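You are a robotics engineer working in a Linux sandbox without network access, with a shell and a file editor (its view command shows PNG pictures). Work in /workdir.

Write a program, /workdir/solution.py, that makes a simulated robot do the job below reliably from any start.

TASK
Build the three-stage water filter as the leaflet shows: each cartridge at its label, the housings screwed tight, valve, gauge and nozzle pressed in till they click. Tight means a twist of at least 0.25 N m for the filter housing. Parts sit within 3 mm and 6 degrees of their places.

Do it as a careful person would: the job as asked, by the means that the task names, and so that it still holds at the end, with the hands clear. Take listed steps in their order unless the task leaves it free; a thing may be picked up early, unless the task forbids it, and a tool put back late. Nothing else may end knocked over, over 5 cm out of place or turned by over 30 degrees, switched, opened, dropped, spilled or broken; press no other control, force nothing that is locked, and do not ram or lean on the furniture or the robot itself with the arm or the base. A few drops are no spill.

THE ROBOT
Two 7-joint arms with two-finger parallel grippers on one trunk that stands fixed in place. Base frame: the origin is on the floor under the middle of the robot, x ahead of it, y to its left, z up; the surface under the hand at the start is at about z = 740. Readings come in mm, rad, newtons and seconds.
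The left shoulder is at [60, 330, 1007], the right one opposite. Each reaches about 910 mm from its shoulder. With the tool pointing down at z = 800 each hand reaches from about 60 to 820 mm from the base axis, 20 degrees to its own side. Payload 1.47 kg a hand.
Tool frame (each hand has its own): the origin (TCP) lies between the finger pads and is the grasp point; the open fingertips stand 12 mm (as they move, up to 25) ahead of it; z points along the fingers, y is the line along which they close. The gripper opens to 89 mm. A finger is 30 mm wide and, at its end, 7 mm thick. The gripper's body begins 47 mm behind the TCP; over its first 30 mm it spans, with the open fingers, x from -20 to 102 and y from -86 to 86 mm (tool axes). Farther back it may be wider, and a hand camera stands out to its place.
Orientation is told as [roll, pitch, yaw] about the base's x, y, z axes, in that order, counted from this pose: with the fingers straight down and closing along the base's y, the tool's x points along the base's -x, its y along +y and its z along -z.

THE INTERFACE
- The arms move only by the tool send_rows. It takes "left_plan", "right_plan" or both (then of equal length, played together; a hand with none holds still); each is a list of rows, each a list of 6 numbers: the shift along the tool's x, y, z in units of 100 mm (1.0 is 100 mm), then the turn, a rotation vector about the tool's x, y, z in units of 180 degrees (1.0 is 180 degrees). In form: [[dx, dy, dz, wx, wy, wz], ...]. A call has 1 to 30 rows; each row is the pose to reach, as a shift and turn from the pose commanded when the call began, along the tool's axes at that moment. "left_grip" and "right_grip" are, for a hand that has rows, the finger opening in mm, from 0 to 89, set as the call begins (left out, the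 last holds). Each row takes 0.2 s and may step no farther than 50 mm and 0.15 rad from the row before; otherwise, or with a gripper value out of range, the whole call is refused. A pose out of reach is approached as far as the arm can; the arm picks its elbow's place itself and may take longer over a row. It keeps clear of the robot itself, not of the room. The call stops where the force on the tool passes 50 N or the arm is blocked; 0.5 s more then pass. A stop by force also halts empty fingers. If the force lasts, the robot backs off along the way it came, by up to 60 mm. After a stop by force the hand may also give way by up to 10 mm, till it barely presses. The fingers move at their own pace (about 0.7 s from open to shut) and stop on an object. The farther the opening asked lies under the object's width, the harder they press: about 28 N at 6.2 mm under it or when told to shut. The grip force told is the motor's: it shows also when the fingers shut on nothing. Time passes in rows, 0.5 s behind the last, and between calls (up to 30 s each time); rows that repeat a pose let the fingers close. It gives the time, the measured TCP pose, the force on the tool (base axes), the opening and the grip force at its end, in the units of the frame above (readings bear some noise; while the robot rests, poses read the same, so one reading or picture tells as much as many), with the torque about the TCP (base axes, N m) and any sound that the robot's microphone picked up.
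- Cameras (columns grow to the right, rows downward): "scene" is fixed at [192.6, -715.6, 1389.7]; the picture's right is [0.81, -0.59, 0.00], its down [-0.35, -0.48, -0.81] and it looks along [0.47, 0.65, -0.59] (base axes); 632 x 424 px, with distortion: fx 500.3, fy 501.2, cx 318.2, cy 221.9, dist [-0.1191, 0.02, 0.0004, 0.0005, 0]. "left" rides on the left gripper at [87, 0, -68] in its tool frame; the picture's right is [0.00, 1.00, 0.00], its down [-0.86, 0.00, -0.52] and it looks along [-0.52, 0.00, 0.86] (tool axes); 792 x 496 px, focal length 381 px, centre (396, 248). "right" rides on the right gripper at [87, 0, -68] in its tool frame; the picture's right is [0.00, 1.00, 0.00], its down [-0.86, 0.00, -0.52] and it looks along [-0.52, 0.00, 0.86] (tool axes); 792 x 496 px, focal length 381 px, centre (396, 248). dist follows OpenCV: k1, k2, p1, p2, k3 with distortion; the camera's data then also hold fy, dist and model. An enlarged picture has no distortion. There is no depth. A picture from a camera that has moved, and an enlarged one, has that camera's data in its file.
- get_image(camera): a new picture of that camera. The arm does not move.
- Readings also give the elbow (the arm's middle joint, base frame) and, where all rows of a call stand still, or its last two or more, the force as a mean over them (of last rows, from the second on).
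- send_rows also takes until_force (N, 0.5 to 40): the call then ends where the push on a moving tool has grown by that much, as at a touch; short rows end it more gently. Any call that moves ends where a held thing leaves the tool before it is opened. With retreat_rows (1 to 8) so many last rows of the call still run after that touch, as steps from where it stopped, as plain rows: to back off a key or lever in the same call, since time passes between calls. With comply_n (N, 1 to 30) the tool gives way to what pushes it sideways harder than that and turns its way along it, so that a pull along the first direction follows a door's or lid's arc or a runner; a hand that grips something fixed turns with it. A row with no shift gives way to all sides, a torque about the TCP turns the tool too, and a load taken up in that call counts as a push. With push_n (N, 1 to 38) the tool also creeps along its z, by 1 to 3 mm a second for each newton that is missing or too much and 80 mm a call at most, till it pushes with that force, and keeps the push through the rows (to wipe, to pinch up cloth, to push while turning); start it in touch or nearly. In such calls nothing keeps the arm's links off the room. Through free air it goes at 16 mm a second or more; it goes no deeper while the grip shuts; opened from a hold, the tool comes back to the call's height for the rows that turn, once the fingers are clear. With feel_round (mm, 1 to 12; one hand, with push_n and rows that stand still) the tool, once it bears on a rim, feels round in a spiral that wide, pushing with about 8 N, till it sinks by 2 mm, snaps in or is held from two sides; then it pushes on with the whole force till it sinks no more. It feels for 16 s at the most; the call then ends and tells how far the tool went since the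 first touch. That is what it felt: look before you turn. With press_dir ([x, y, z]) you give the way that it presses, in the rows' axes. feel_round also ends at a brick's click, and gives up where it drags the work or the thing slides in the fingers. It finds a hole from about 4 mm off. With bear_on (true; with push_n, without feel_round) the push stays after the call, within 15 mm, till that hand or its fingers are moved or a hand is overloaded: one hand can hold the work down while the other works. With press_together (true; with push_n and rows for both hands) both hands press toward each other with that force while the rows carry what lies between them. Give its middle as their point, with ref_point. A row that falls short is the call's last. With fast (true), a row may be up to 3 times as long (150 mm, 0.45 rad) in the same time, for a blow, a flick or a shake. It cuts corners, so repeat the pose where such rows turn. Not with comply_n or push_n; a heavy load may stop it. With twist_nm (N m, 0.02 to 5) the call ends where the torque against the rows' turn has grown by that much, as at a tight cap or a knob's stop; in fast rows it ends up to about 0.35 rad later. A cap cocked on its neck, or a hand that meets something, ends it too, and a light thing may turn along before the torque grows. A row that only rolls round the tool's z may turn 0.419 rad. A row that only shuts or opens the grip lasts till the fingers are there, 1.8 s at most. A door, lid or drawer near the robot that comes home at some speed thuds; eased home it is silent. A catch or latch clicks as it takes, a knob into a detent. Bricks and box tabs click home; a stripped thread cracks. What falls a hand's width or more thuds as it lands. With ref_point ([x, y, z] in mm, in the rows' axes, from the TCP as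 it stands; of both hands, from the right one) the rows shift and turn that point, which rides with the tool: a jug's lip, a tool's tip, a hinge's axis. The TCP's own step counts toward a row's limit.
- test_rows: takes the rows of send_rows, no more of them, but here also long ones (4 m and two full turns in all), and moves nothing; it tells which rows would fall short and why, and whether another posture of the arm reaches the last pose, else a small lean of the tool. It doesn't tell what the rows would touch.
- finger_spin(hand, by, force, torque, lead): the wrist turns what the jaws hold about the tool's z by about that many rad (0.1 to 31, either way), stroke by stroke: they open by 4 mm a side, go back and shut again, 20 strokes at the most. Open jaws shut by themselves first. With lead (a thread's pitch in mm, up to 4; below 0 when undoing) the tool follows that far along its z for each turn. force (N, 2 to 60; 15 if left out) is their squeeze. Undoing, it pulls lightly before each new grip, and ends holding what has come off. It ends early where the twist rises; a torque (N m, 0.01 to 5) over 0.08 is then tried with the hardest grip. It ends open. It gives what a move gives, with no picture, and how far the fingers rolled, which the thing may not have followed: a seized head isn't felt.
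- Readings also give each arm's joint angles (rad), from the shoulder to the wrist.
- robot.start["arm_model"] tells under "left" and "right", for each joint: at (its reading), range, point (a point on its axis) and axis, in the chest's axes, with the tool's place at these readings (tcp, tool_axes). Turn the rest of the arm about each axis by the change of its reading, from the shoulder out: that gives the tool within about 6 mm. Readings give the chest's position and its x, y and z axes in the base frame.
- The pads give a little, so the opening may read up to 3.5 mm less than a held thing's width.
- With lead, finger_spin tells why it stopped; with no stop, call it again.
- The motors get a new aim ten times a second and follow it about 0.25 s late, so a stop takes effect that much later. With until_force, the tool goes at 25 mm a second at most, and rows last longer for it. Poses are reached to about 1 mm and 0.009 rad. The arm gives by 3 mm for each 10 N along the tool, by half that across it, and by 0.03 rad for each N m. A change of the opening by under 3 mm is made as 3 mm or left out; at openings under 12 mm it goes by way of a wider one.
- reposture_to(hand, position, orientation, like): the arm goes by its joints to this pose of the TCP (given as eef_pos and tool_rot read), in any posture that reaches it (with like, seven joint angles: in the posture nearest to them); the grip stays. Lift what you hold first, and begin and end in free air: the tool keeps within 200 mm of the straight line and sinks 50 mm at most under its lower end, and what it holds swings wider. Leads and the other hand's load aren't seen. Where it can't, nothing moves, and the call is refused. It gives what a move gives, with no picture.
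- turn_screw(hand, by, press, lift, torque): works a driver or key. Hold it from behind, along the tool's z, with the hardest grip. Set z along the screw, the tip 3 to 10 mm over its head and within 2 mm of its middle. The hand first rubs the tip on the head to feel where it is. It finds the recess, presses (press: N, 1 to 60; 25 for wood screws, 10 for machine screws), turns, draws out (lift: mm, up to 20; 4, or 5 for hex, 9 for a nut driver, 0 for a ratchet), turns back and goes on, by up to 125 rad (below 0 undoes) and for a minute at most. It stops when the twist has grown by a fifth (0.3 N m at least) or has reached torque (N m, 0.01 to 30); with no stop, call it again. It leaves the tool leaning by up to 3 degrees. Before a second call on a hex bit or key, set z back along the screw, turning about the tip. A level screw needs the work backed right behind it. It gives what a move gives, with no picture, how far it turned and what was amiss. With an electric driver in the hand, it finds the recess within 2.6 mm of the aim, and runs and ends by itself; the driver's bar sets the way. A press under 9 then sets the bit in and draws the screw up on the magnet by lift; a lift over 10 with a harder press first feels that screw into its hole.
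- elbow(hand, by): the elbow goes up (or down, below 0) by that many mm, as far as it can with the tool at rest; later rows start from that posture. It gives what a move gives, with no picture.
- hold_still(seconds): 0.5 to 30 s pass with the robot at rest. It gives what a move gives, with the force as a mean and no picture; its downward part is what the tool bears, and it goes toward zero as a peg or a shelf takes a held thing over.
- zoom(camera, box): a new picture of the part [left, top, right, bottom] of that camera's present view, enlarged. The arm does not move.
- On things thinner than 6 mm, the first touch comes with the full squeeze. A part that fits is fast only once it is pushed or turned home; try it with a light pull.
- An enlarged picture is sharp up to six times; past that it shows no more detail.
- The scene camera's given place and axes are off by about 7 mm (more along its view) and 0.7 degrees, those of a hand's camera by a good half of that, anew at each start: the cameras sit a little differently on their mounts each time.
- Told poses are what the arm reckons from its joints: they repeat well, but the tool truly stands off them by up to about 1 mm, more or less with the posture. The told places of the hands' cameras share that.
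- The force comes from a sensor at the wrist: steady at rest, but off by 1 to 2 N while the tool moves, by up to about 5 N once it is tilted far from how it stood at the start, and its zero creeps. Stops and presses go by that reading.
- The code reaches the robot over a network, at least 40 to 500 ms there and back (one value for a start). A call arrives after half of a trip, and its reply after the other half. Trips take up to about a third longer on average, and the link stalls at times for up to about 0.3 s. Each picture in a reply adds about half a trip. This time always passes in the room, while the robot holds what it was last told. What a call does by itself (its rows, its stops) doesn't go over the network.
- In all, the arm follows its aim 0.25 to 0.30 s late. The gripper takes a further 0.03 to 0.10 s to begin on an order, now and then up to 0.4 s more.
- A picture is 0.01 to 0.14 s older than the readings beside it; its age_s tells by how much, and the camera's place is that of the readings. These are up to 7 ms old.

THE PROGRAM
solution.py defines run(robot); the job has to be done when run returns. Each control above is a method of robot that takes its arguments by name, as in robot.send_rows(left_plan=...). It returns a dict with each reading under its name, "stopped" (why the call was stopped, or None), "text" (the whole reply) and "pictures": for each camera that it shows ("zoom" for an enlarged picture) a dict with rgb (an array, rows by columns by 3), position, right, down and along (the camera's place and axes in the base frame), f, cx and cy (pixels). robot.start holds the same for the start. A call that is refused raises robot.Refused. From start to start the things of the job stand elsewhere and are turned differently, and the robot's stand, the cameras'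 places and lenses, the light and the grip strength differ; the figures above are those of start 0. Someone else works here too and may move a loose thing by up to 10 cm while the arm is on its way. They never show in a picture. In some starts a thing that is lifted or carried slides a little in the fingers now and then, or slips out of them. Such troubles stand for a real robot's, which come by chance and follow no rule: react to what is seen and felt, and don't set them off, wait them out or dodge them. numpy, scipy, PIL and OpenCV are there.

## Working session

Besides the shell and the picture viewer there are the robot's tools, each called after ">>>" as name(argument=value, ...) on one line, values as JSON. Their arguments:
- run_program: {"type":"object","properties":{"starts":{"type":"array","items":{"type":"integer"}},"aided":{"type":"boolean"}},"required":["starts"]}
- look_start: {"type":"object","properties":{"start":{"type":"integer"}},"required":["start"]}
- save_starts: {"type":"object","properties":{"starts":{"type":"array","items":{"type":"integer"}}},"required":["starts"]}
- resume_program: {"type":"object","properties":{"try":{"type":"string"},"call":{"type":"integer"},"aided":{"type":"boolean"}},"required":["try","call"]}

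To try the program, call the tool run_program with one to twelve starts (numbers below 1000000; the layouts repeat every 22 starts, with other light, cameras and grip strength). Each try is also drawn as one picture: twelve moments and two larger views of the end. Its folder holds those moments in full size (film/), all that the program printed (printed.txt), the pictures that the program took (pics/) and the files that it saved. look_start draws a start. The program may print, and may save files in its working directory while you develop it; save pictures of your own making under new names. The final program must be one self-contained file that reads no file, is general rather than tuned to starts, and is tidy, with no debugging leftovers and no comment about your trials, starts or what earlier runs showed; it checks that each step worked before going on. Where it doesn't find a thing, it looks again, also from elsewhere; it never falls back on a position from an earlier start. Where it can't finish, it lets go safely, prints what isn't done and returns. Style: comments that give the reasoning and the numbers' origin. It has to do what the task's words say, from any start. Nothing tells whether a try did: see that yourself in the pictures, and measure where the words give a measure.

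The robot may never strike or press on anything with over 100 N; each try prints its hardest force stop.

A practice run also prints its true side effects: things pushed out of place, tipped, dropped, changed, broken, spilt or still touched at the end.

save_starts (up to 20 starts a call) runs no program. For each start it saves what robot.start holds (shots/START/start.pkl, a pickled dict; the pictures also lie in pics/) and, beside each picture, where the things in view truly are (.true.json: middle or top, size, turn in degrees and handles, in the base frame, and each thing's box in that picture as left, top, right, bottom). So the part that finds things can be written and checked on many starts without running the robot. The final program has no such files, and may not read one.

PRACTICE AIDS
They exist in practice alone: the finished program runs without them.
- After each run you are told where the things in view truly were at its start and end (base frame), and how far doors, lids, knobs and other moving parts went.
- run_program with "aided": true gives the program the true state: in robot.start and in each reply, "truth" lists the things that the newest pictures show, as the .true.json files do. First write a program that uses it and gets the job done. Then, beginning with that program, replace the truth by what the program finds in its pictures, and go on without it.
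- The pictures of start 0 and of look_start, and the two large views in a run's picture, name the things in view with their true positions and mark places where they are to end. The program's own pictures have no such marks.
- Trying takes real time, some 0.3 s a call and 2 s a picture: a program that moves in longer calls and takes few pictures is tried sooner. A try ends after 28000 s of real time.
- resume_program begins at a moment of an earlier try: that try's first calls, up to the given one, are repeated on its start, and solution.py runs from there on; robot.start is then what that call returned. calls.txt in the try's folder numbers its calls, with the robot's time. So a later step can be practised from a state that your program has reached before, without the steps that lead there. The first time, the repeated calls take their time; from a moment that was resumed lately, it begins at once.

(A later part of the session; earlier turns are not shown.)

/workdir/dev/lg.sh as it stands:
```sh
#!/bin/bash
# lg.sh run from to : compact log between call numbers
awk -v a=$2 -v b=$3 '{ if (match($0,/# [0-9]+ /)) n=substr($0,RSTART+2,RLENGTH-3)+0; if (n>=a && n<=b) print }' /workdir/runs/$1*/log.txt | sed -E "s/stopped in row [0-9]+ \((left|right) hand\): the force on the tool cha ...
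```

```bash
cd /workdir; dev/lg.sh 048_start126 432 450 | head -30; echo ....; dev/lg.sh 048_start126 562 720 | head -150
```

```text
 # 432 1060s L send 1 {g: 65.72} [ 250. 480. 1129.5] F [0. 0. 0.] w 65.5 
 # 435 1066s L send 3 [540.1 463.6 845.8] F [0.1 0.5 0. ] Tz 0.06 w 65.5 
 # 436 picture 69 left come_to
 gone? filter housing True moved 0.0 err [-69.6 12.7 0. ] tilt 90/90 yaw 7/71.0
Trying again, as the filter housing seems not to be where it was.
> recover
 # 437 1068s L send 1 {g: 79.5} [539.8 463.8 845.4] F [ 0.4 0.6 -0.5] Tz 0.06 w 79.6 
 # 438 1069s L send 3 [540. 463.8 905.5] F [ 0.4 0.3 -0.4] w 79.6 
 # 441 1077s L send 1 {g: 89.0} [539.4 363.4 979.8] F [-0.2 0.5 0. ] w 88.7 
 > take_stock
 gone? filter housing True moved 0.0 err [-100.6 12.7 0. ] tilt 90/90 yaw 7/71.0
 < take_stock missing []
> take filter housing
 > come_to filter housing
 # 450 1091s L send 1 {g: 65.75} [540.7 563.1 980.3] F [-0.1 0.2 0.1] w 65.5 
....
 # 564 1372s R send 1 {g: 51.98} [ 250.1 -480. 1129.7] F [ 0.8 -0.1 0.4] w 52.1 
 # 567 1378s R send 2 [ 775.5 -153.3 869.4] F [0.6 0.2 0.5] w 52.1 
 # 568 picture 86 right come_to
 gone? fitting block False moved 1.8 err [-0.5 1.1 0. ] tilt 90/0 yaw 132/178.0
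 gone? pressure gauge True moved 0.0 err [-18. 37.9 0. ] tilt 0/0 yaw 0/-92.0
Trying again, as the pressure gauge seems not to be where it was.
> recover
 # 569 1379s R send 1 {g: 66.1} [ 775.4 -153.4 869.3] F [0.4 0.3 0.5] w 65.9 
 # 570 1380s R send 2 [ 775.4 -153.8 898.1] F [ 0.2 0.4 -0.4] w 65.9 
 # 572 1385s R send 1 {g: 89.0} [ 725.8 -239.8 981. ] F [ 0.3 -0.2 0.2] w 88.7 
 > take_stock
 gone? pressure gauge True moved 0.0 err [-18. 37.9 0. ] tilt 0/0 yaw 0/-92.0
 gone? outlet nozzle False moved 1.6 err [-0.4 1. 0.4] tilt 90/90 yaw -16/-16.0
 < take_stock missing []
> take pressure gauge
 > come_to pressure gauge
 # 583 1404s R send 1 {g: 51.98} [ 688.4 -103.3 980.2] F [0.8 0.3 0.1] w 52.1 
 # 585 1408s R send 2 [ 794.3 -191. 869.2] F [0.5 0.1 0.4] w 52.1 
 # 586 picture 91 right come_to
 gone? outlet nozzle False moved 2.0 err [1.6 0.6 0.4] tilt 90/90 yaw -15/-16.0
 < come_to right lean 15/15 cost 1.3 w 38 s 0 o 52 back 0/0 err [-0.1 0.3 0. ] tilt 0/0 yaw 0/-92.0
 # 587 1410s R send 1 [ 794.3 -191. 869.4] F [ 0.6 -0.1 0.5] w 52.1 
 # 588 1416s R send 28 {u: 5} [ 793.7 -191.3 798.7] F [0.5 0.1 0.3] w 52.1 
 # 589 1417s R send 1 {g: 0.0} [ 793.9 -191.3 799.2] F [0.3 0.3 0.3] w 36.9 
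 # 590 1420s R send 10 {u: 14} [ 793.9 -191.1 829.7] F [ 0.6 0.2 -0.4] w 36.9 
> insert pressure gauge
 # 591 1422s R send 4 [ 793.3 -191.3 918.3] F [ 0.5 0.1 -0.8] w 36.9 
 # 593 1424s R send 2 [670.2 137.1 860.8] F [0.3 0.2 0.2] w 36.9 
 # 594 picture 92 right aim
 > measure_load
 < measure_load [671.2 138.6 807.6] share 0.82 err [-1.2 -0.9 -2.4] tilt 2/0 yaw 30/-62.0
 > mouth pressure gauge
 < mouth [ 0. 0.4 46.4]
 # 595 1426s R send 1 [671.6 138.4 853.7] F [ 0.5 0.3 -0.5] w 36.9 
 > lower
 # 596 1430s R send 16 {u: 3.5} [672.1 139. 837.3] F [ 0. -0.6 2.8] w 36.9 
 # 597 1432s R send 7 {u: 3.5} [671.8 138.8 837.3] F [0.4 0. 1. ] w 36.9 TOUCH
 # 598 1433s R send 9 {u: 3.5} [672. 138.9 837.4] F [0.8 0.3 0.7] w 36.9 TOUCH
 # 599 picture 93 right push_past_seal
 > measure_load
 < measure_load [672.8 139.4 784. ] share 0.81 err [-1.5 -0.8 -2. ] tilt 1/2 yaw 30/-62.0
 > press
 # 600 1435s R send 1 [672. 138.9 837.3] F [ 0.4 -0.2 1.9] w 36.9 
 # 601 1436s R send 1 [672.2 138.6 837.3] F [-1. -1.6 5.6] w 36.9 
 # 602 1437s R send 1 [672.1 139. 837.3] F [-0.9 -0.8 7.3] w 36.9 
 # 603 1438s R send 1 [672.1 139.1 837.3] F [-0.1 -0.5 10.3] w 36.9 
 # 604 1439s R send 1 [672. 139. 837.3] F [ 0.2 0.8 13.6] w 36.9 
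 # 605 1440s R send 1 [672.2 139. 837.3] F [ 2.3 2.1 15.1] w 36.9 
 # 606 1440s R send 1 [672.1 138.9 837.3] F [ 1.9 1.5 18.3] w 36.9 
 # 607 1441s R send 1 [671.5 138.7 837. ] F [ 2.2 2.5 19.6] w 36.9 
 # 608 1442s R send 1 [670.8 137.9 836.9] F [ 0.7 1.4 23.6] w 36.9 
 # 609 1443s R send 1 [670.8 137.9 836.8] F [-0.9 -0.7 24.8] w 36.9 
 # 610 1444s R send 2 [672.2 139.2 836.6] F [ 0.2 -0.4 1. ] w 36.9 
 # 611 1445s R send 1 [672.1 139.1 837. ] F [ 0.6 -0.2 -0.4] w 36.9 
 # 612 1446s R send 1 {g: 51.9} [672.1 138.9 837.4] F [ 0.6 -0.2 0.1] w 51.7 
 # 613 1448s R send 7 [669.9 137.8 896.7] F [0.4 0.2 0. ] w 51.7 ['right hand out of reach, approached as far as the arm can: row 7 (row 7: the arm is stretched; short by 11.0 mm and 0.0 rad)']
Trying again, as the right arm falls short of its goal.
> recover
 # 614 1450s R send 1 {g: 65.7} [670. 137.9 897. ] F [0.5 0.1 0. ] w 65.5 
 > take_stock
 gone? pressure gauge True moved 0.0 err [17.6 10.4 16.6] tilt 1/93 yaw 30/-48.0
 # 632 1489s R send 1 {g: 89.0} [ 662.7 -105.5 916.9] F [0.7 0.2 0.2] w 88.3 
 < take_stock missing ['pressure gauge']
 > take_stock
 gone? leaflet False moved 1.6 
 # 669 1562s R send 1 [ 722.5 -263.5 878. ] F [0.2 0. 0. ] w 88.7 
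 < take_stock missing []
> take pressure gauge
 > come_to pressure gauge
 # 671 1593s R send 1 [ 722.2 -263.2 892.3] F [ 0.1 0. -0.7] w 88.3 
 # 674 1598s L send 1 {g: 61.87} [ 250.6 479.6 1130.1] F [ 0. 0.5 -0.1] w 61.9 
 # 677 1604s L send 1 [649.1 134.5 884. ] F [-0.1 0.4 0.3] w 61.9 
 # 678 picture 112 left come_to
 < come_to left lean 17/17 cost 1.3 w 48 s 0 o 62 back 0/0 err [0.1 0.8 1.2] tilt 98/93 yaw -2/-48.0
 # 679 1606s L send 1 [649.2 134.5 884.3] F [-0.3 0.2 0.3] w 61.9 
 # 680 1612s L send 28 {u: 5} [649.3 134.6 814. ] F [-0.1 0.1 0.3] w 61.9 
 # 681 1614s L send 1 {g: 0.0} [647.3 124.6 825.8] F [-10.2 -6.9 16.6] w 18.1 
Trying again, as the fingers did not close on the pressure gauge.
> recover
 # 682 1616s L send 1 {g: 32.1} [647.6 124.3 825.8] F [-0.1 0.1 0.1] w 31.9 
 # 683 1617s L send 4 [649.1 135.2 903.7] F [ 0. 0.5 -0.1] w 31.9 
 # 685 1621s L send 1 {g: 89.0} [655. 29.7 980. ] F [ 0. 0.3 -0.1] w 88.3 
 > take_stock
 # 704 1658s R send 1 [ 634.5 -109.7 905.7] F [ 0.5 -0.4 0.1] Tz 0.05 w 88.3 
 < take_stock missing []
> take pressure gauge
 > come_to pressure gauge
 # 706 1689s R send 1 [ 634.2 -109.8 919.8] F [0.3 0.1 0.2] w 88.3 
 # 709 1694s L send 1 {g: 61.31} [ 249.9 479.7 1129.7] F [ 0.3 0.3 -0.2] w 61.6 
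 # 712 1700s L send 2 [651.1 131.1 879.8] F [-0.3 0. 0.1] w 61.6 
 # 713 picture 120 left come_to
 < come_to left lean 15/15 cost 1.4 w 47 s 0 o 61 back 0/0 err [0.2 1.2 1.5] tilt 98/93 yaw 83/-36.0
 # 714 1702s L send 1 [650.6 130.4 879.6] F [0. 0.1 0.1] w 61.6 
 # 715 1708s L send 28 {u: 5} [651.2 130.8 809.6] F [0.1 0. 0.2] w 61.6 
 # 716 1710s L send 1 {g: 0.0} [651.3 130.7 811. ] F [-0.3 0.3 2.4] w 44.5 
 # 717 1713s L send 10 {u: 14} [651.2 130.4 840.1] F [ 0. 0.1 -0.6] w 44.5 
> set_down
 # 718 1714s L send 3 [650.9 131.2 914.1] F [ 0.2 0.2 -0.4] w 44.5 
```

```bash
cd /workdir; dev/lg.sh 048_start126 718 860 | head -170
```

```text
 # 718 1714s L send 3 [650.9 131.2 914.1] F [ 0.2 0.2 -0.4] w 44.5 
 # 721 1720s L send 4 [434.3 3.7 820.7] F [ 0.1 0. -0.2] w 44.5 
 # 722 1726s L send 30 {u: 3} [434.1 4.1 784.9] F [-0.1 0.1 -0.2] w 44.5 
 # 723 1728s L send 10 {u: 3} [434.8 3.8 781.1] F [ 0.2 -0.1 0.3] w 44.5 TOUCH
 # 724 1730s L send 7 {u: 3} [434.7 3.7 781.1] F [0. 0.4 0.7] w 44.5 TOUCH
 # 725 1730s L send 1 [434.6 3.7 781.8] F [ 0. 0.2 -0.4] w 44.5 
 # 726 1732s L send 1 {g: 59.5} [434.6 3.7 781.9] F [0. 0.3 0. ] w 59.3 
 # 727 1734s L send 7 [434.1 4.5 851. ] F [-0.2 0.3 -0.2] w 59.3 
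 # 728 picture 121 left set_down
 gone? pressure gauge False moved 3.7 err [1.9 1.5 2.7] tilt 98/90 yaw 73/-45.0
> take pressure gauge
 > come_to pressure gauge
 # 729 1736s L send 1 {g: 51.97} [434.1 4.4 851. ] F [-0.3 0.2 -0.1] w 52.4 
 # 730 1737s L send 2 [433.6 4.3 896. ] F [-0.2 -0.1 -0.2] w 52.4 
 # 733 1744s L send 3 [422.9 -21.2 836.9] F [0.1 0.2 0. ] w 52.4 
 # 734 picture 122 left come_to
 < come_to left lean 58/40 cost 0.5 w 38 s 0 o 52 back 0/0 err [0.9 1.4 2.7] tilt 98/90 yaw 75/-45.0
 # 735 1746s L send 1 [423.3 -21.3 837. ] F [0.2 0.1 0. ] w 52.4 
 # 736 1752s L send 28 {u: 5} [423.9 -21.5 766.7] F [0.2 0.1 0. ] w 52.4 
 # 737 1754s L send 1 {g: 0.0} [423.8 -21.5 766.8] F [0.2 0.1 0. ] Tz 0.05 w 36.9 
 # 738 1756s L send 10 {u: 14} [423.7 -22. 797. ] F [ 0. 0.5 -0.6] w 36.9 
> insert pressure gauge
 # 739 1758s L send 5 [422.9 -21.5 901.3] F [ 0.2 0.1 -1. ] Tz 0.05 w 36.9 
 # 742 1765s L send 3 [672.9 146.9 858.1] F [ 0. 0. -0.7] w 36.9 
 # 743 picture 123 left aim
 > measure_load
 < measure_load [671.1 139.4 808.5] share 0.53 err [-0. 3.6 -2.5] tilt 2/8 yaw -105/2.0
 > mouth pressure gauge
 < mouth [ 0.7 0.3 46.5]
 # 744 1767s L send 1 [675.1 148.4 850.7] F [ 0.1 -0.2 -0.5] w 36.9 
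 # 745 1768s L send 1 [674. 147.9 848.7] F [ 0. 0.1 -0.3] w 36.9 
 > lower
 # 746 1772s L send 16 {u: 3.5} [674.2 147.9 832.7] F [0.1 0.1 0.3] Tz 0.05 w 36.9 TOUCH
 # 747 1773s L send 2 {u: 3.5} [674.2 147.9 832.7] F [ 0.1 -0.1 0.5] w 36.9 TOUCH
 # 748 picture 124 left push_past_seal
 > measure_load
 < measure_load [671.7 138.4 783.7] share 0.61 err [-0.3 3.4 -2.3] tilt 0/10 yaw -105/2.0
 > press
 # 749 1775s L send 1 [674.2 148. 832.7] F [-0.5 0.4 2.3] w 36.9 
 # 750 1776s L send 1 [674.3 147.8 832.8] F [-2.3 0.7 6.9] w 36.9 
 # 751 1777s L send 1 [675.3 147.8 832.8] F [-3.4 0.7 10.2] w 36.9 
 # 752 1778s L send 1 [674.9 147.9 832.8] F [-2.8 0.4 13.6] Tz -0.05 w 36.9 
 # 753 1779s L send 1 [675. 147.9 832.8] F [-2.3 -0.7 16.4] w 36.9 
 # 754 1780s L send 1 [674.6 148.3 832.7] F [-0.5 -1.3 19.9] w 36.9 
 # 755 1780s L send 1 [675. 147.8 832.8] F [-1.7 0. 24.1] w 36.9 
 # 756 1781s L send 1 [673.6 147.5 832.8] F [0.2 0.5 1. ] w 36.9 
 # 757 1782s L send 1 [673.6 147.5 832.8] F [0. 0.6 0.5] w 36.9 
 # 758 1783s L send 1 {g: 51.9} [673.6 147.5 832.7] F [ 0.3 0. -0.1] w 51.7 
 # 759 1785s L send 7 [673.8 148.1 903.3] F [ 0.4 0. -0.4] w 51.7 
> seat pressure gauge
 > inspect pressure gauge
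 # 761 1790s L send 1 {g: 89.0} [672.1 106.1 944.4] F [ 0.2 0.1 -0.1] w 88.7 
Trying again, as the pressure gauge is not in its port.
> recover
 # 769 1801s L send 1 {g: 89.0} [704.7 138.5 943.9] F [0.4 0.1 0. ] w 88.7 
 > take_stock
 < take_stock missing []
> take pressure gauge
 > come_to pressure gauge
 # 780 1846s L send 1 {g: 21.94} [621.2 224.1 980.3] F [ 0.4 0.2 -0.3] w 21.7 
 # 784 1856s L send 2 [702.8 212.2 873.4] F [ 0.3 -0.2 0.2] w 21.7 
 # 785 picture 132 left come_to
 gone? leaflet False moved 4.0 
 < come_to left lean 30/60 cost 1.4 w 8 s 0 o 22 back 0/0 
 # 786 1862s L send 28 {u: 5} [703.5 212.4 803. ] F [ 0. 0. -0.1] w 21.7 
 # 787 1864s L send 1 {g: 0.0} [703.5 212.4 803. ] F [0.2 0. 0. ] w 8.0 
 # 788 1866s L send 10 {u: 14} [703.1 212.2 832.4] F [ 0.2 -0.1 -0.5] w 8.0 
> set_down
 # 789 1868s L send 5 [702.8 212.3 937.5] F [-0.1 -0.1 -0.3] w 8.0 
 # 793 1878s L send 4 [413.5 -47.1 806.9] F [ 0.5 0.1 -0.2] Tz 0.07 w 8.0 
 # 794 1885s L send 30 {u: 3} [413.3 -46.6 771.1] F [ 0.3 0.2 -0.3] Tz 0.05 w 8.0 
 # 795 1887s L send 11 {u: 3} [412.9 -46.8 765.7] F [0.5 0.2 0.7] Tz 0.05 w 8.0 TOUCH
 # 796 1888s L send 7 {u: 3} [412.9 -46.8 765.6] F [0.4 0.4 0.6] w 8.0 TOUCH
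 # 797 1889s L send 1 [412.9 -46.8 765.6] F [0.5 0.5 0.6] w 8.0 
 # 798 1891s L send 1 {g: 23.0} [412.8 -47. 765.8] F [0.2 0.1 0.7] Tz 0.06 w 22.8 
 # 799 1893s L send 7 [412.5 -46.5 836. ] F [ 0.4 0.2 -0.1] Tz 0.06 w 22.8 
 # 800 picture 133 left set_down
 gone? pressure gauge False moved 2.2 err [-0.8 0.1 -0. ] tilt 90/90 yaw 156/-30.0
> take pressure gauge
 > come_to pressure gauge
 # 801 1895s L send 1 {g: 51.98} [412.6 -46.5 835.8] F [ 0.3 0.1 -0.1] Tz 0.05 w 52.1 
 # 802 1896s L send 3 [412.9 -46.9 895.9] F [ 0.4 0.2 -0.4] Tz 0.06 w 52.1 
 # 805 1905s L send 3 [444.6 13.2 835.8] F [-0.2 -0.1 0. ] Tz 0.05 w 52.1 
 # 806 picture 134 left come_to
 gone? pressure gauge False moved 1.6 err [ 0.7 0.9 -0. ] tilt 90/90 yaw 155/-30.0
 < come_to left lean 60/30 cost 0.5 w 38 s 0 o 52 back 0/0 err [ 0.7 0.9 -0. ] tilt 90/90 yaw 155/-30.0
 # 807 1906s L send 1 [446.4 14.2 836.4] F [ 0.1 -0.1 0.1] w 52.1 
 # 808 1912s L send 28 {u: 5} [446.4 13.7 766.4] F [0.2 0.2 0.1] w 52.1 
 # 809 1914s L send 1 {g: 0.0} [446.4 13.7 766.2] F [0.2 0.2 0.1] w 36.9 
 # 810 1916s L send 10 {u: 14} [446. 14.6 796.9] F [ 0.1 0.4 -0.5] w 36.9 
> insert pressure gauge
 # 811 1918s L send 5 [445.7 14.2 901.4] F [ 0. 0.2 -0.7] w 36.9 
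 # 815 1928s L send 3 [665. 142. 859.6] F [ 0. -0.1 -0.4] w 36.9 
 # 816 picture 135 left aim
 > measure_load
 < measure_load [671. 137.9 809.4] share 0.78 err [ 0.2 -0.2 0.4] tilt 1/0 yaw -30/-47.0
 > mouth pressure gauge
 < mouth [ 0. -0.3 46.2]
 # 817 1929s L send 1 [665.6 141.4 850.9] F [-0.1 0.1 -0.4] w 36.9 
 # 818 1930s L send 1 [664.6 143.1 850. ] F [-0.3 -0.1 -0.2] w 36.9 
 > lower
 # 819 1934s L send 16 {u: 3.5} [665.3 142.5 831.3] F [ 0.3 -0.3 -0.4] w 36.9 
 # 820 1936s L send 7 {u: 3.5} [665.2 142.4 823.8] F [0.2 0. 0.9] w 36.9 TOUCH
 # 821 1937s L send 1 {u: 3.5} [665.2 142.4 823.8] F [ 0. -0.1 0.9] w 36.9 
 # 822 picture 136 left push_past_seal
 > measure_load
 < measure_load [671.6 138.2 774.5] share 0.63 err [-0.4 0.1 0.5] tilt 0/1 yaw -30/-47.0
 > press
 # 823 1939s L send 1 [665.2 142.4 823.8] F [0.1 0. 0.7] w 36.9 
 # 824 1940s L send 1 {g: 51.9} [665.2 142.4 823.7] F [ 0. -0.1 0.4] w 51.7 
 # 825 1942s L send 7 [664.5 143.4 893.9] F [ 0.2 -0.1 0. ] w 51.7 
> seat pressure gauge
 > inspect pressure gauge
 # 828 1950s L send 1 {g: 89.0} [671.7 105.4 944.2] F [ 0.2 0.1 -0.1] w 88.7 
 < inspect foot 773.1 err [-0.3 0.6 0.1] tilt 1/0 yaw -45/-47.0
 # 836 1961s L send 1 {g: 52.0} [704.3 138.3 943.7] F [0.1 0.3 0. ] w 51.7 
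 # 838 1966s L send 1 [671.5 139.2 875. ] F [0.3 0.3 0.3] w 51.7 
 # 839 1970s L send 18 {u: 5} [671.4 139.1 829.2] F [0.4 0.4 0. ] w 51.7 
 # 840 1971s L send 1 {g: 0.0} [671.6 139. 829.7] F [0.4 0.3 0.4] w 38.0 
 # 841 1973s L send 7 [672. 137.9 829.3] F [ 0.3 -0.2 -0.1] w 38.0 
 # 842 1974s L send 1 {g: 52.0} [672. 137.9 829.3] F [ 0. 0.1 -0.1] w 51.7 
 # 843 1976s L send 7 [672. 138.7 899.2] F [ 0.3 0.2 -0.1] w 51.7 
 > set_fingers_on pressure gauge
 # 844 1978s L send 1 {g: 26.0} [672. 138.2 899.2] F [0.4 0.2 0. ] w 25.6 
 # 846 1982s L send 2 [672.8 137.8 862.7] F [0. 0. 0.] w 25.6 
 # 847 1987s L send 30 {u: 3} [672.5 137.8 842.9] F [0.1 0.1 0.6] w 25.6 TOUCH
 # 848 1988s L send 13 {u: 3} [672.6 137.8 842.8] F [0.2 0.2 0.9] w 25.6 TOUCH
 < set_fingers_on 33.9
 > press
 # 849 1989s L send 1 [671.6 137.5 842.9] F [ 0.6 -0.1 2.3] w 25.6 
 # 850 1990s L send 1 [673.2 137.9 842.7] F [-2.3 0.7 6.9] w 25.6 
 # 851 1991s L send 1 [673. 137.9 842.6] F [-2.6 1. 10.3] w 26.0 
 # 852 1992s L send 1 [673. 137.9 842.5] F [-2.8 0.9 13.5] w 26.0 
 # 853 1992s L send 1 [673.3 137.8 842.4] F [-2.9 0.8 17.5] w 26.4 
 # 854 1993s L send 1 [673. 137.7 842.3] F [-1.2 0.8 19.7] w 26.4 
 # 855 1994s L send 1 [672.6 137.8 841.4] F [-1.8 1.4 22.9] w 26.4 ['heard: snap']
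 # 856 1995s L send 1 [672.4 137.7 841.6] F [ 0.7 -0.1 1. ] w 25.6 
 # 857 1996s L send 1 [673. 137.4 860.9] F [0.4 0.3 0.4] w 25.6 
 > inspect pressure gauge
 # 858 1998s L send 5 [671.3 105.5 943.4] F [ 0. 0.2 -0.3] w 25.6 
 # 859 1999s L send 1 {g: 89.0} [671.6 105.7 943.8] F [ 0.2 0.2 -0.2] w 88.7 
```

```bash
cd /workdir; for r in runs/04[2-9]*/log.txt; do awk -v r=$(echo $r | cut -c6-8) '/> insert/{name=$3" "$4} /< measure_load/{ if (name !~ /ring/) {s=$0; sub(/.*share/,"",s); print name, r, s}}' $r; done | sort | grep -E "gauge|valve|nozzle"
```

```text
inlet valve 042  0.51 err [-0.1 -0.   0.4] tilt 0/0 yaw 97/-177.0
inlet valve 042  0.54 err [1.1 0.4 0.3] tilt 0/1 yaw 98/-177.0
inlet valve 046  0.53 err [0.7 0.1 0.2] tilt 1/0 yaw 35/123.0
inlet valve 046  0.58 err [ 0.9 -0.2 -0.4] tilt 0/0 yaw 37/123.0
inlet valve 047  0.48 err [-0.5 -0.9  0.5] tilt 0/0 yaw 119/-154.0
inlet valve 047  0.50 err [-1.8  1.1 -0.3] tilt 1/0 yaw 53/138.0
inlet valve 047  0.51 err [-0.8  1.  -0.4] tilt 1/0 yaw 54/138.0
inlet valve 047  0.54 err [-0.1 -0.8  0.7] tilt 1/0 yaw 119/-154.0
inlet valve 048  0.59 err [ 0.2 -0.2  0.1] tilt 0/0 yaw 52/138.0
inlet valve 048  0.60 err [ 0.3 -0.2  0.4] tilt 0/0 yaw 53/138.0
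inlet valve 049  0.41 err [ 0.9  0.8 -0.3] tilt 0/0 yaw -43/44.0
inlet valve 049  0.43 err [0.4 0.7 0.4] tilt 0/0 yaw -43/44.0
outlet nozzle 042  0.50 err [ 0.5  1.6 -0.3] tilt 0/0 yaw -165/-165.0
outlet nozzle 042  0.52 err [ 1.3  1.  -0. ] tilt 0/0 yaw -165/-165.0
outlet nozzle 046  0.52 err [ 1.8 -0.9  0. ] tilt 1/0 yaw 57/60.0
outlet nozzle 046  0.53 err [ 1.9 -0.6 -0.8] tilt 0/0 yaw 54/60.0
outlet nozzle 047  0.48 err [ 1.1 -0.1 -0.8] tilt 1/0 yaw 44/46.0
outlet nozzle 047  0.55 err [-0.7  0.4 -1.2] tilt 0/0 yaw 76/75.0
outlet nozzle 047  0.56 err [ 1.  -0.2 -0.5] tilt 0/1 yaw 44/46.0
outlet nozzle 047  0.62 err [-1.2 -0.1 -0.4] tilt 1/0 yaw 76/75.0
outlet nozzle 048  0.50 err [ 2.2 -0.   0.7] tilt 0/0 yaw 59/60.0
outlet nozzle 048  0.55 err [ 1.4 -0.2  1. ] tilt 0/0 yaw 59/60.0
outlet nozzle 049  0.50 err [ 0.4 -1.1 -0.7] tilt 0/0 yaw 91/92.0
outlet nozzle 049  0.55 err [-0.5 -0.7 -1. ] tilt 1/1 yaw 89/89.0
pressure gauge 042  0.72 err [ 0.3 -0.2 -0.5] tilt 2/1 yaw -120/-127.0
pressure gauge 042  0.81 err [-0.2 -0.6 -1. ] tilt 0/2 yaw -120/-127.0
pressure gauge 046  0.69 err [0.5 0.7 0.8] tilt 1/0 yaw -105/-67.0
pressure gauge 046  0.70 err [0.8 0.  0. ] tilt 0/1 yaw -105/-67.0
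pressure gauge 047  0.68 err [ 1.2  1.6 -0.5] tilt 2/1 yaw 60/38.0
pressure gauge 047  0.74 err [ 1.6  0.9 -1. ] tilt 0/2 yaw 60/39.0
pressure gauge 047  0.82 err [ 0.   0.7 -1.3] tilt 2/0 yaw -120/-112.0
pressure gauge 047  0.89 err [-0.4  0.2 -0.8] tilt 0/2 yaw -120/-112.0
pressure gauge 048  0.53 err [-0.   3.6 -2.5] tilt 2/8 yaw -105/2.0
pressure gauge 048  0.61 err [-0.3  3.4 -2.3] tilt 0/10 yaw -105/2.0
pressure gauge 048  0.63 err [-0.4  0.1  0.5] tilt 0/1 yaw -30/-47.0
pressure gauge 048  0.78 err [ 0.2 -0.2  0.4] tilt 1/0 yaw -30/-47.0
pressure gauge 048  0.81 err [-1.5 -0.8 -2. ] tilt 1/2 yaw 30/-62.0
pressure gauge 048  0.82 err [-1.2 -0.9 -2.4] tilt 2/0 yaw 30/-62.0
pressure gauge 049  0.43 err [ 0.3  1.4 -0.1] tilt 0/0 yaw -105/-61.0
pressure gauge 049  0.49 err [0.2 0.3 0.1] tilt 1/0 yaw -105/-61.0
```

```bash
cd /workdir; dev/lg.sh 049_start123 188 275 | head -90; echo ...; dev/lg.sh 049_start123 598 650 | head -60
```

```text
 # 190 384s L send 1 {g: 78.45} [ 249.9 480.4 1129.5] F [0.3 0.2 0.1] w 78.9 
 # 193 390s L send 3 [723.7 39.5 834.6] F [0.4 0.3 0.1] w 78.9 
 # 194 picture 37 left come_to
 gone? outlet nozzle True moved 0.0 err [-2. -0. 0.4] tilt 90/90 yaw 40/42.0
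Trying again, as the outlet nozzle seems not to be where it was.
> recover
 # 195 393s L send 1 {g: 89.0} [723.7 39.5 834.5] F [0.4 0. 0.3] w 88.8 
 # 196 394s L send 3 [723.8 39.1 894.1] F [0.3 0.1 0.4] w 88.8 
 > take_stock
 gone? outlet nozzle False moved 1.6 err [-0.6 0.8 0.4] tilt 90/90 yaw 44/42.0
 < take_stock missing []
> prepare
 > take inlet valve
 > come_to inlet valve
 # 206 423s L send 1 {g: 78.44} [ 735.3 40.1 1000.1] F [0.2 0.1 0.2] w 78.9 
 # 209 430s L send 3 [724.9 39.3 834.3] F [ 0. 0.1 -0.3] w 78.9 
 # 210 picture 42 left come_to
 gone? outlet nozzle True moved 0.0 err [-0.6 0.8 0.4] tilt 90/90 yaw 44/42.0
 < come_to left lean 15/15 cost 1.6 w 64 s 0 o 78 back 0/0 err [ 0.2 0.1 -0.6] tilt 90/90 yaw 5/5.0
 # 211 431s L send 1 [724.5 38.1 834.9] F [0.4 0.3 0.4] w 78.9 
 # 212 437s L send 28 {u: 5} [724.2 38.7 764.2] F [0.3 0. 0.3] w 78.9 
 # 213 439s L send 1 {g: 0.0} [724.2 38.6 764.5] F [ 0.3 -0.2 0.4] w 64.4 
 # 214 442s L send 10 {u: 14} [724.1 38.7 794.6] F [0.3 0.1 0.1] w 64.4 
 > set_down
 # 215 444s L send 5 [724.1 39.3 898.6] F [ 0.4 0.2 -0.3] w 64.4 
 # 218 450s L send 4 [450.9 154.2 804.6] F [0.6 0. 0.6] w 64.4 
 # 219 456s L send 30 {u: 3} [450.7 154.3 769.1] F [0.4 0.2 0.3] Tz 0.05 w 64.4 
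 # 220 458s L send 11 {u: 3} [451.1 154.1 764.7] F [0.5 0.5 0.5] Tz 0.05 w 64.4 TOUCH
 # 221 460s L send 7 {u: 3} [451.1 154.1 764.7] F [0.5 0.5 0.5] Tz 0.05 w 64.4 TOUCH
 # 222 460s L send 1 [451.1 154.1 764.7] F [0.4 0.5 0.4] Tz 0.05 w 64.4 
 # 223 462s L send 1 {g: 79.4} [451.1 154.1 764.7] F [0.4 0.3 0.4] Tz 0.05 w 79.2 
 # 224 464s L send 7 [450.6 154.4 835.4] F [0.4 0.1 0.2] w 79.2 
 # 225 picture 43 left set_down
 gone? inlet valve False moved 1.9 err [-0.2 0.2 0.3] tilt 90/90 yaw 153/153.0
 > take outlet nozzle
 > come_to outlet nozzle
 # 226 478s L send 3 [450.3 154.9 895.4] F [0.7 0.1 0.5] w 79.2 
 # 229 482s R send 1 {g: 73.84} [ 250.3 -479.8 1130.1] F [-0.3 0.2 0.5] w 73.9 
 # 232 488s R send 3 [871.8 -50. 839.4] F [-0.4 -0.5 0.5] w 73.9 
 # 233 picture 44 right come_to
 gone? outlet nozzle False moved 1.6 err [1. 1.1 0.4] tilt 90/90 yaw 44/42.0
 < come_to right lean 45/45 cost 3.3 w 60 s 61 o 74 back 0/0 err [1. 1.1 0.4] tilt 90/90 yaw 44/42.0
 # 234 489s R send 1 [873.4 -50.3 840.5] F [-0.1 -0.2 0.5] w 73.9 
 # 235 496s R send 28 {u: 5} [873.6 -50.2 768.9] F [ 0. -0.2 0.8] w 73.9 
 # 236 497s R send 1 [873.6 -50. 769.2] F [-0.1 -0.4 0.6] w 73.9 
 # 237 498s R send 1 {g: 0.0} [873.4 -49.7 771.8] F [-1.3 -1.1 3.2] w 38.3 
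 # 238 501s R send 10 {u: 14} [873.4 -49.8 800.2] F [-0.1 -0.2 0. ] w 38.3 
 > set_down
 # 239 504s R send 5 [873.6 -50. 905.1] F [ 0. -0.3 0.2] w 38.3 
 # 242 510s R send 4 [ 372.6 -139. 810. ] F [-0.2 0.4 0.3] w 38.3 
 # 243 517s R send 30 {u: 3} [ 372.5 -138.6 774.1] F [-0.5 0.1 0.3] w 38.3 
 # 244 518s R send 11 {u: 3} [ 372.8 -138.7 771.8] F [-0.2 -0.2 0.6] w 38.3 TOUCH
 # 245 520s R send 9 {u: 3} [ 372.7 -138.8 771.8] F [-0.1 -0.2 0.9] w 38.3 TOUCH
 # 246 520s R send 1 [ 372.7 -138.7 772.7] F [-0.3 0.1 0.4] w 38.3 
 # 247 522s R send 1 {g: 53.3} [ 372.7 -138.7 772.7] F [-0.3 0.3 0.7] w 52.8 
 # 248 524s R send 7 [ 372.9 -138.5 843.1] F [0. 0.2 0.7] w 52.8 
 # 249 picture 45 right set_down
 gone? outlet nozzle True moved 0.0 err [ -1.8 -15.1 0.4] tilt 90/90 yaw -136/169.0
Trying again, as the outlet nozzle has rolled away.
> recover
 # 250 525s R send 1 {g: 66.8} [ 372.8 -138.4 842.8] F [-0.2 -0.1 0.5] w 66.7 
 # 251 526s R send 3 [ 372.7 -138.7 902.6] F [0.1 0.1 0.6] w 66.7 
 # 254 534s R send 1 {g: 89.0} [ 360.2 -240.4 980.5] F [-0.3 0.2 0.7] w 88.8 
 > take_stock
 < take_stock missing []
> prepare
== 3 core tube call 262 t 543 cpu 107
> take core tube
 > come_to core tube
 # 263 551s R send 1 {g: 26.36} [359.4 -39.7 980.2] F [0.2 0.3 0.7] w 26.1 
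 # 265 picture 50 right come_to
 < come_to right lean 30/30 cost 0.2 w 12 s 0 o 26 back 0/0 err [0.9 1.3 0. ] tilt 0/0 yaw -8/-98.0
 # 266 554s R send 1 [ 528.5 -323.9 902.7] F [-0.5 0.3 1. ] w 26.1 
 # 267 560s R send 28 {u: 5} [ 528.1 -323.9 832.8] F [-0.5 0. 0.6] w 26.1 
 # 268 561s R send 1 {g: 0.0} [ 527.9 -323.9 832.7] F [-0.6 0.1 0.9] w 12.9 
 # 269 564s R send 10 {u: 14} [ 528.4 -324. 862.7] F [-0.1 -0.1 0.7] w 12.9 
> insert core tube
 # 270 566s R send 4 [ 529. -324.2 951.6] F [0. 0. 0.8] w 12.9 
 # 273 572s R send 3 [637.3 154.1 893.8] F [-0.2 -0.1 0.3] w 12.9 
 # 274 picture 51 right aim
 > measure_load
 < measure_load [639.8 156.8 809.9] share 0.74 err [ 0.1 -0.5 2.8] tilt 1/0 yaw -135/135.0
 > mouth core tube
 < mouth [ 0. -0. 43.7]
 # 275 574s R send 2 [637. 154.6 881.2] F [ 0. -0.3 0.4] w 12.9 
 > lower
...
 # 598 1504s L send 1 {g: 89.0} [552.5 204. 929.3] F [-0.1 0.2 1.2] w 88.8 
 < inspect foot 772.4 err [0. 0.3 0.4] tilt 0/0 yaw 177/-92.0
== 13 pressure gauge call 603 t 1509 cpu 145
> take pressure gauge
 > come_to pressure gauge
 # 604 1513s L send 1 {g: 51.98} [595.3 266.5 943.9] F [ 0.1 -0.1 0.7] w 52.1 
 # 606 1517s L send 2 [441.5 -1.2 861.4] F [ 0.3 -0.1 0.8] w 52.1 
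 # 607 picture 89 left come_to
 gone? pressure gauge False moved 1.6 err [-0.8 -0.1 0. ] tilt 0/0 yaw -150/168.0
 < come_to left lean 0/0 cost 0.0 w 38 s 0 o 52 back 0/0 err [-0.8 -0.1 0. ] tilt 0/0 yaw -150/168.0
 # 608 1518s L send 1 [441.4 0. 860.5] F [ 0.1 -0.1 0.7] w 52.1 
 # 609 1524s L send 28 {u: 5} [440.9 -0. 790.9] F [ 0.3 -0.3 0.9] w 52.1 
 # 610 1526s L send 1 {g: 0.0} [441. -0.1 791.2] F [ 0.2 -0.1 0.8] w 0.0 
Trying again, as the fingers did not close on the pressure gauge.
> recover
 # 611 1527s L send 1 {g: 14.0} [441. -0.1 791.2] F [ 0.3 -0.1 0.8] w 13.9 
 # 612 1529s L send 5 [440.8 0.1 896.6] F [0.1 0.3 1.1] w 13.9 
 # 614 1533s L send 1 {g: 89.0} [ 441.2 -100.1 980.5] F [0.2 0.1 0.7] w 88.8 
 > take_stock
 < take_stock missing []
> take pressure gauge
 > come_to pressure gauge
 # 623 1555s L send 1 {g: 51.98} [441. 99.9 980.6] F [0.1 0.1 0.7] w 52.1 
 # 626 1562s L send 3 [397.2 77.3 839.9] F [ 0. -0.1 0.5] w 52.1 
 # 627 picture 94 left come_to
 < come_to left lean 40/50 cost 0.9 w 38 s 0 o 52 back 0/0 err [-0.4 0.4 0. ] tilt 90/90 yaw 114/-156.0
 # 628 1564s L send 1 [397. 77.4 838.9] F [-0.1 -0.2 0.5] w 51.5 
 # 629 1570s L send 28 {u: 5} [396.8 77.1 769.9] F [0. 0. 0.4] w 51.5 
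 # 630 1571s L send 1 {g: 0.0} [396.8 77.1 769.8] F [ 0. -0.1 0.4] w 37.0 
 # 631 1574s L send 10 {u: 14} [396.8 77.4 799.7] F [-0.1 -0.1 -0.1] w 37.0 
> insert pressure gauge
 # 632 1576s L send 5 [396.3 77. 904.4] F [ 0. -0.1 0.1] w 37.0 
 # 635 1582s L send 3 [675.3 248.5 859. ] F [ 0. -0.1 0.7] w 37.0 
 # 636 picture 95 left aim
 > measure_load
 < measure_load [672.3 238.4 809.9] share 0.43 err [ 0.3 1.4 -0.1] tilt 0/0 yaw -105/-61.0
 > mouth pressure gauge
 < mouth [ 0.4 0.9 45.5]
 # 637 1584s L send 1 [676. 250. 848.9] F [ 0. -0.1 -0.1] w 37.0 
 > lower
 # 638 1587s L send 16 {u: 3.5} [675.4 249. 832.8] F [-0.3 -0.1 0.2] w 37.0 TOUCH
 # 639 1589s L send 3 {u: 3.5} [675.2 249.3 829.1] F [ 0.2 -0.3 0.1] w 37.0 
 # 640 1591s L send 7 {u: 3.5} [675.4 249.2 821.6] F [-2.2 0.2 0.8] w 37.0 
 # 641 picture 96 left push_past_seal
 > measure_load
 < measure_load [672.1 237.9 773.1] share 0.49 err [0.2 0.3 0.1] tilt 1/0 yaw -105/-61.0
 > press
 # 642 1593s L send 1 [675.3 249.2 821.7] F [-0.8 0. 0.2] w 37.0 
 # 643 1594s L send 1 [675.3 249.2 821.7] F [-0.4 0. 0.3] w 37.0 
 # 644 1595s L send 1 {g: 52.0} [675.3 249.2 821.6] F [ 0.1 -0.2 0.4] w 51.5 
 # 645 1597s L send 7 [675.4 249.4 892.3] F [0.1 0.1 0. ] w 51.5 
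> seat pressure gauge
 > inspect pressure gauge
 # 646 1598s L send 1 [675.4 248.9 907.3] F [ 0.3 -0.2 0.5] w 51.5 
 # 649 1603s L send 1 {g: 89.0} [612.6 203.7 929. ] F [-0.1 0.1 1.1] w 88.4 
```

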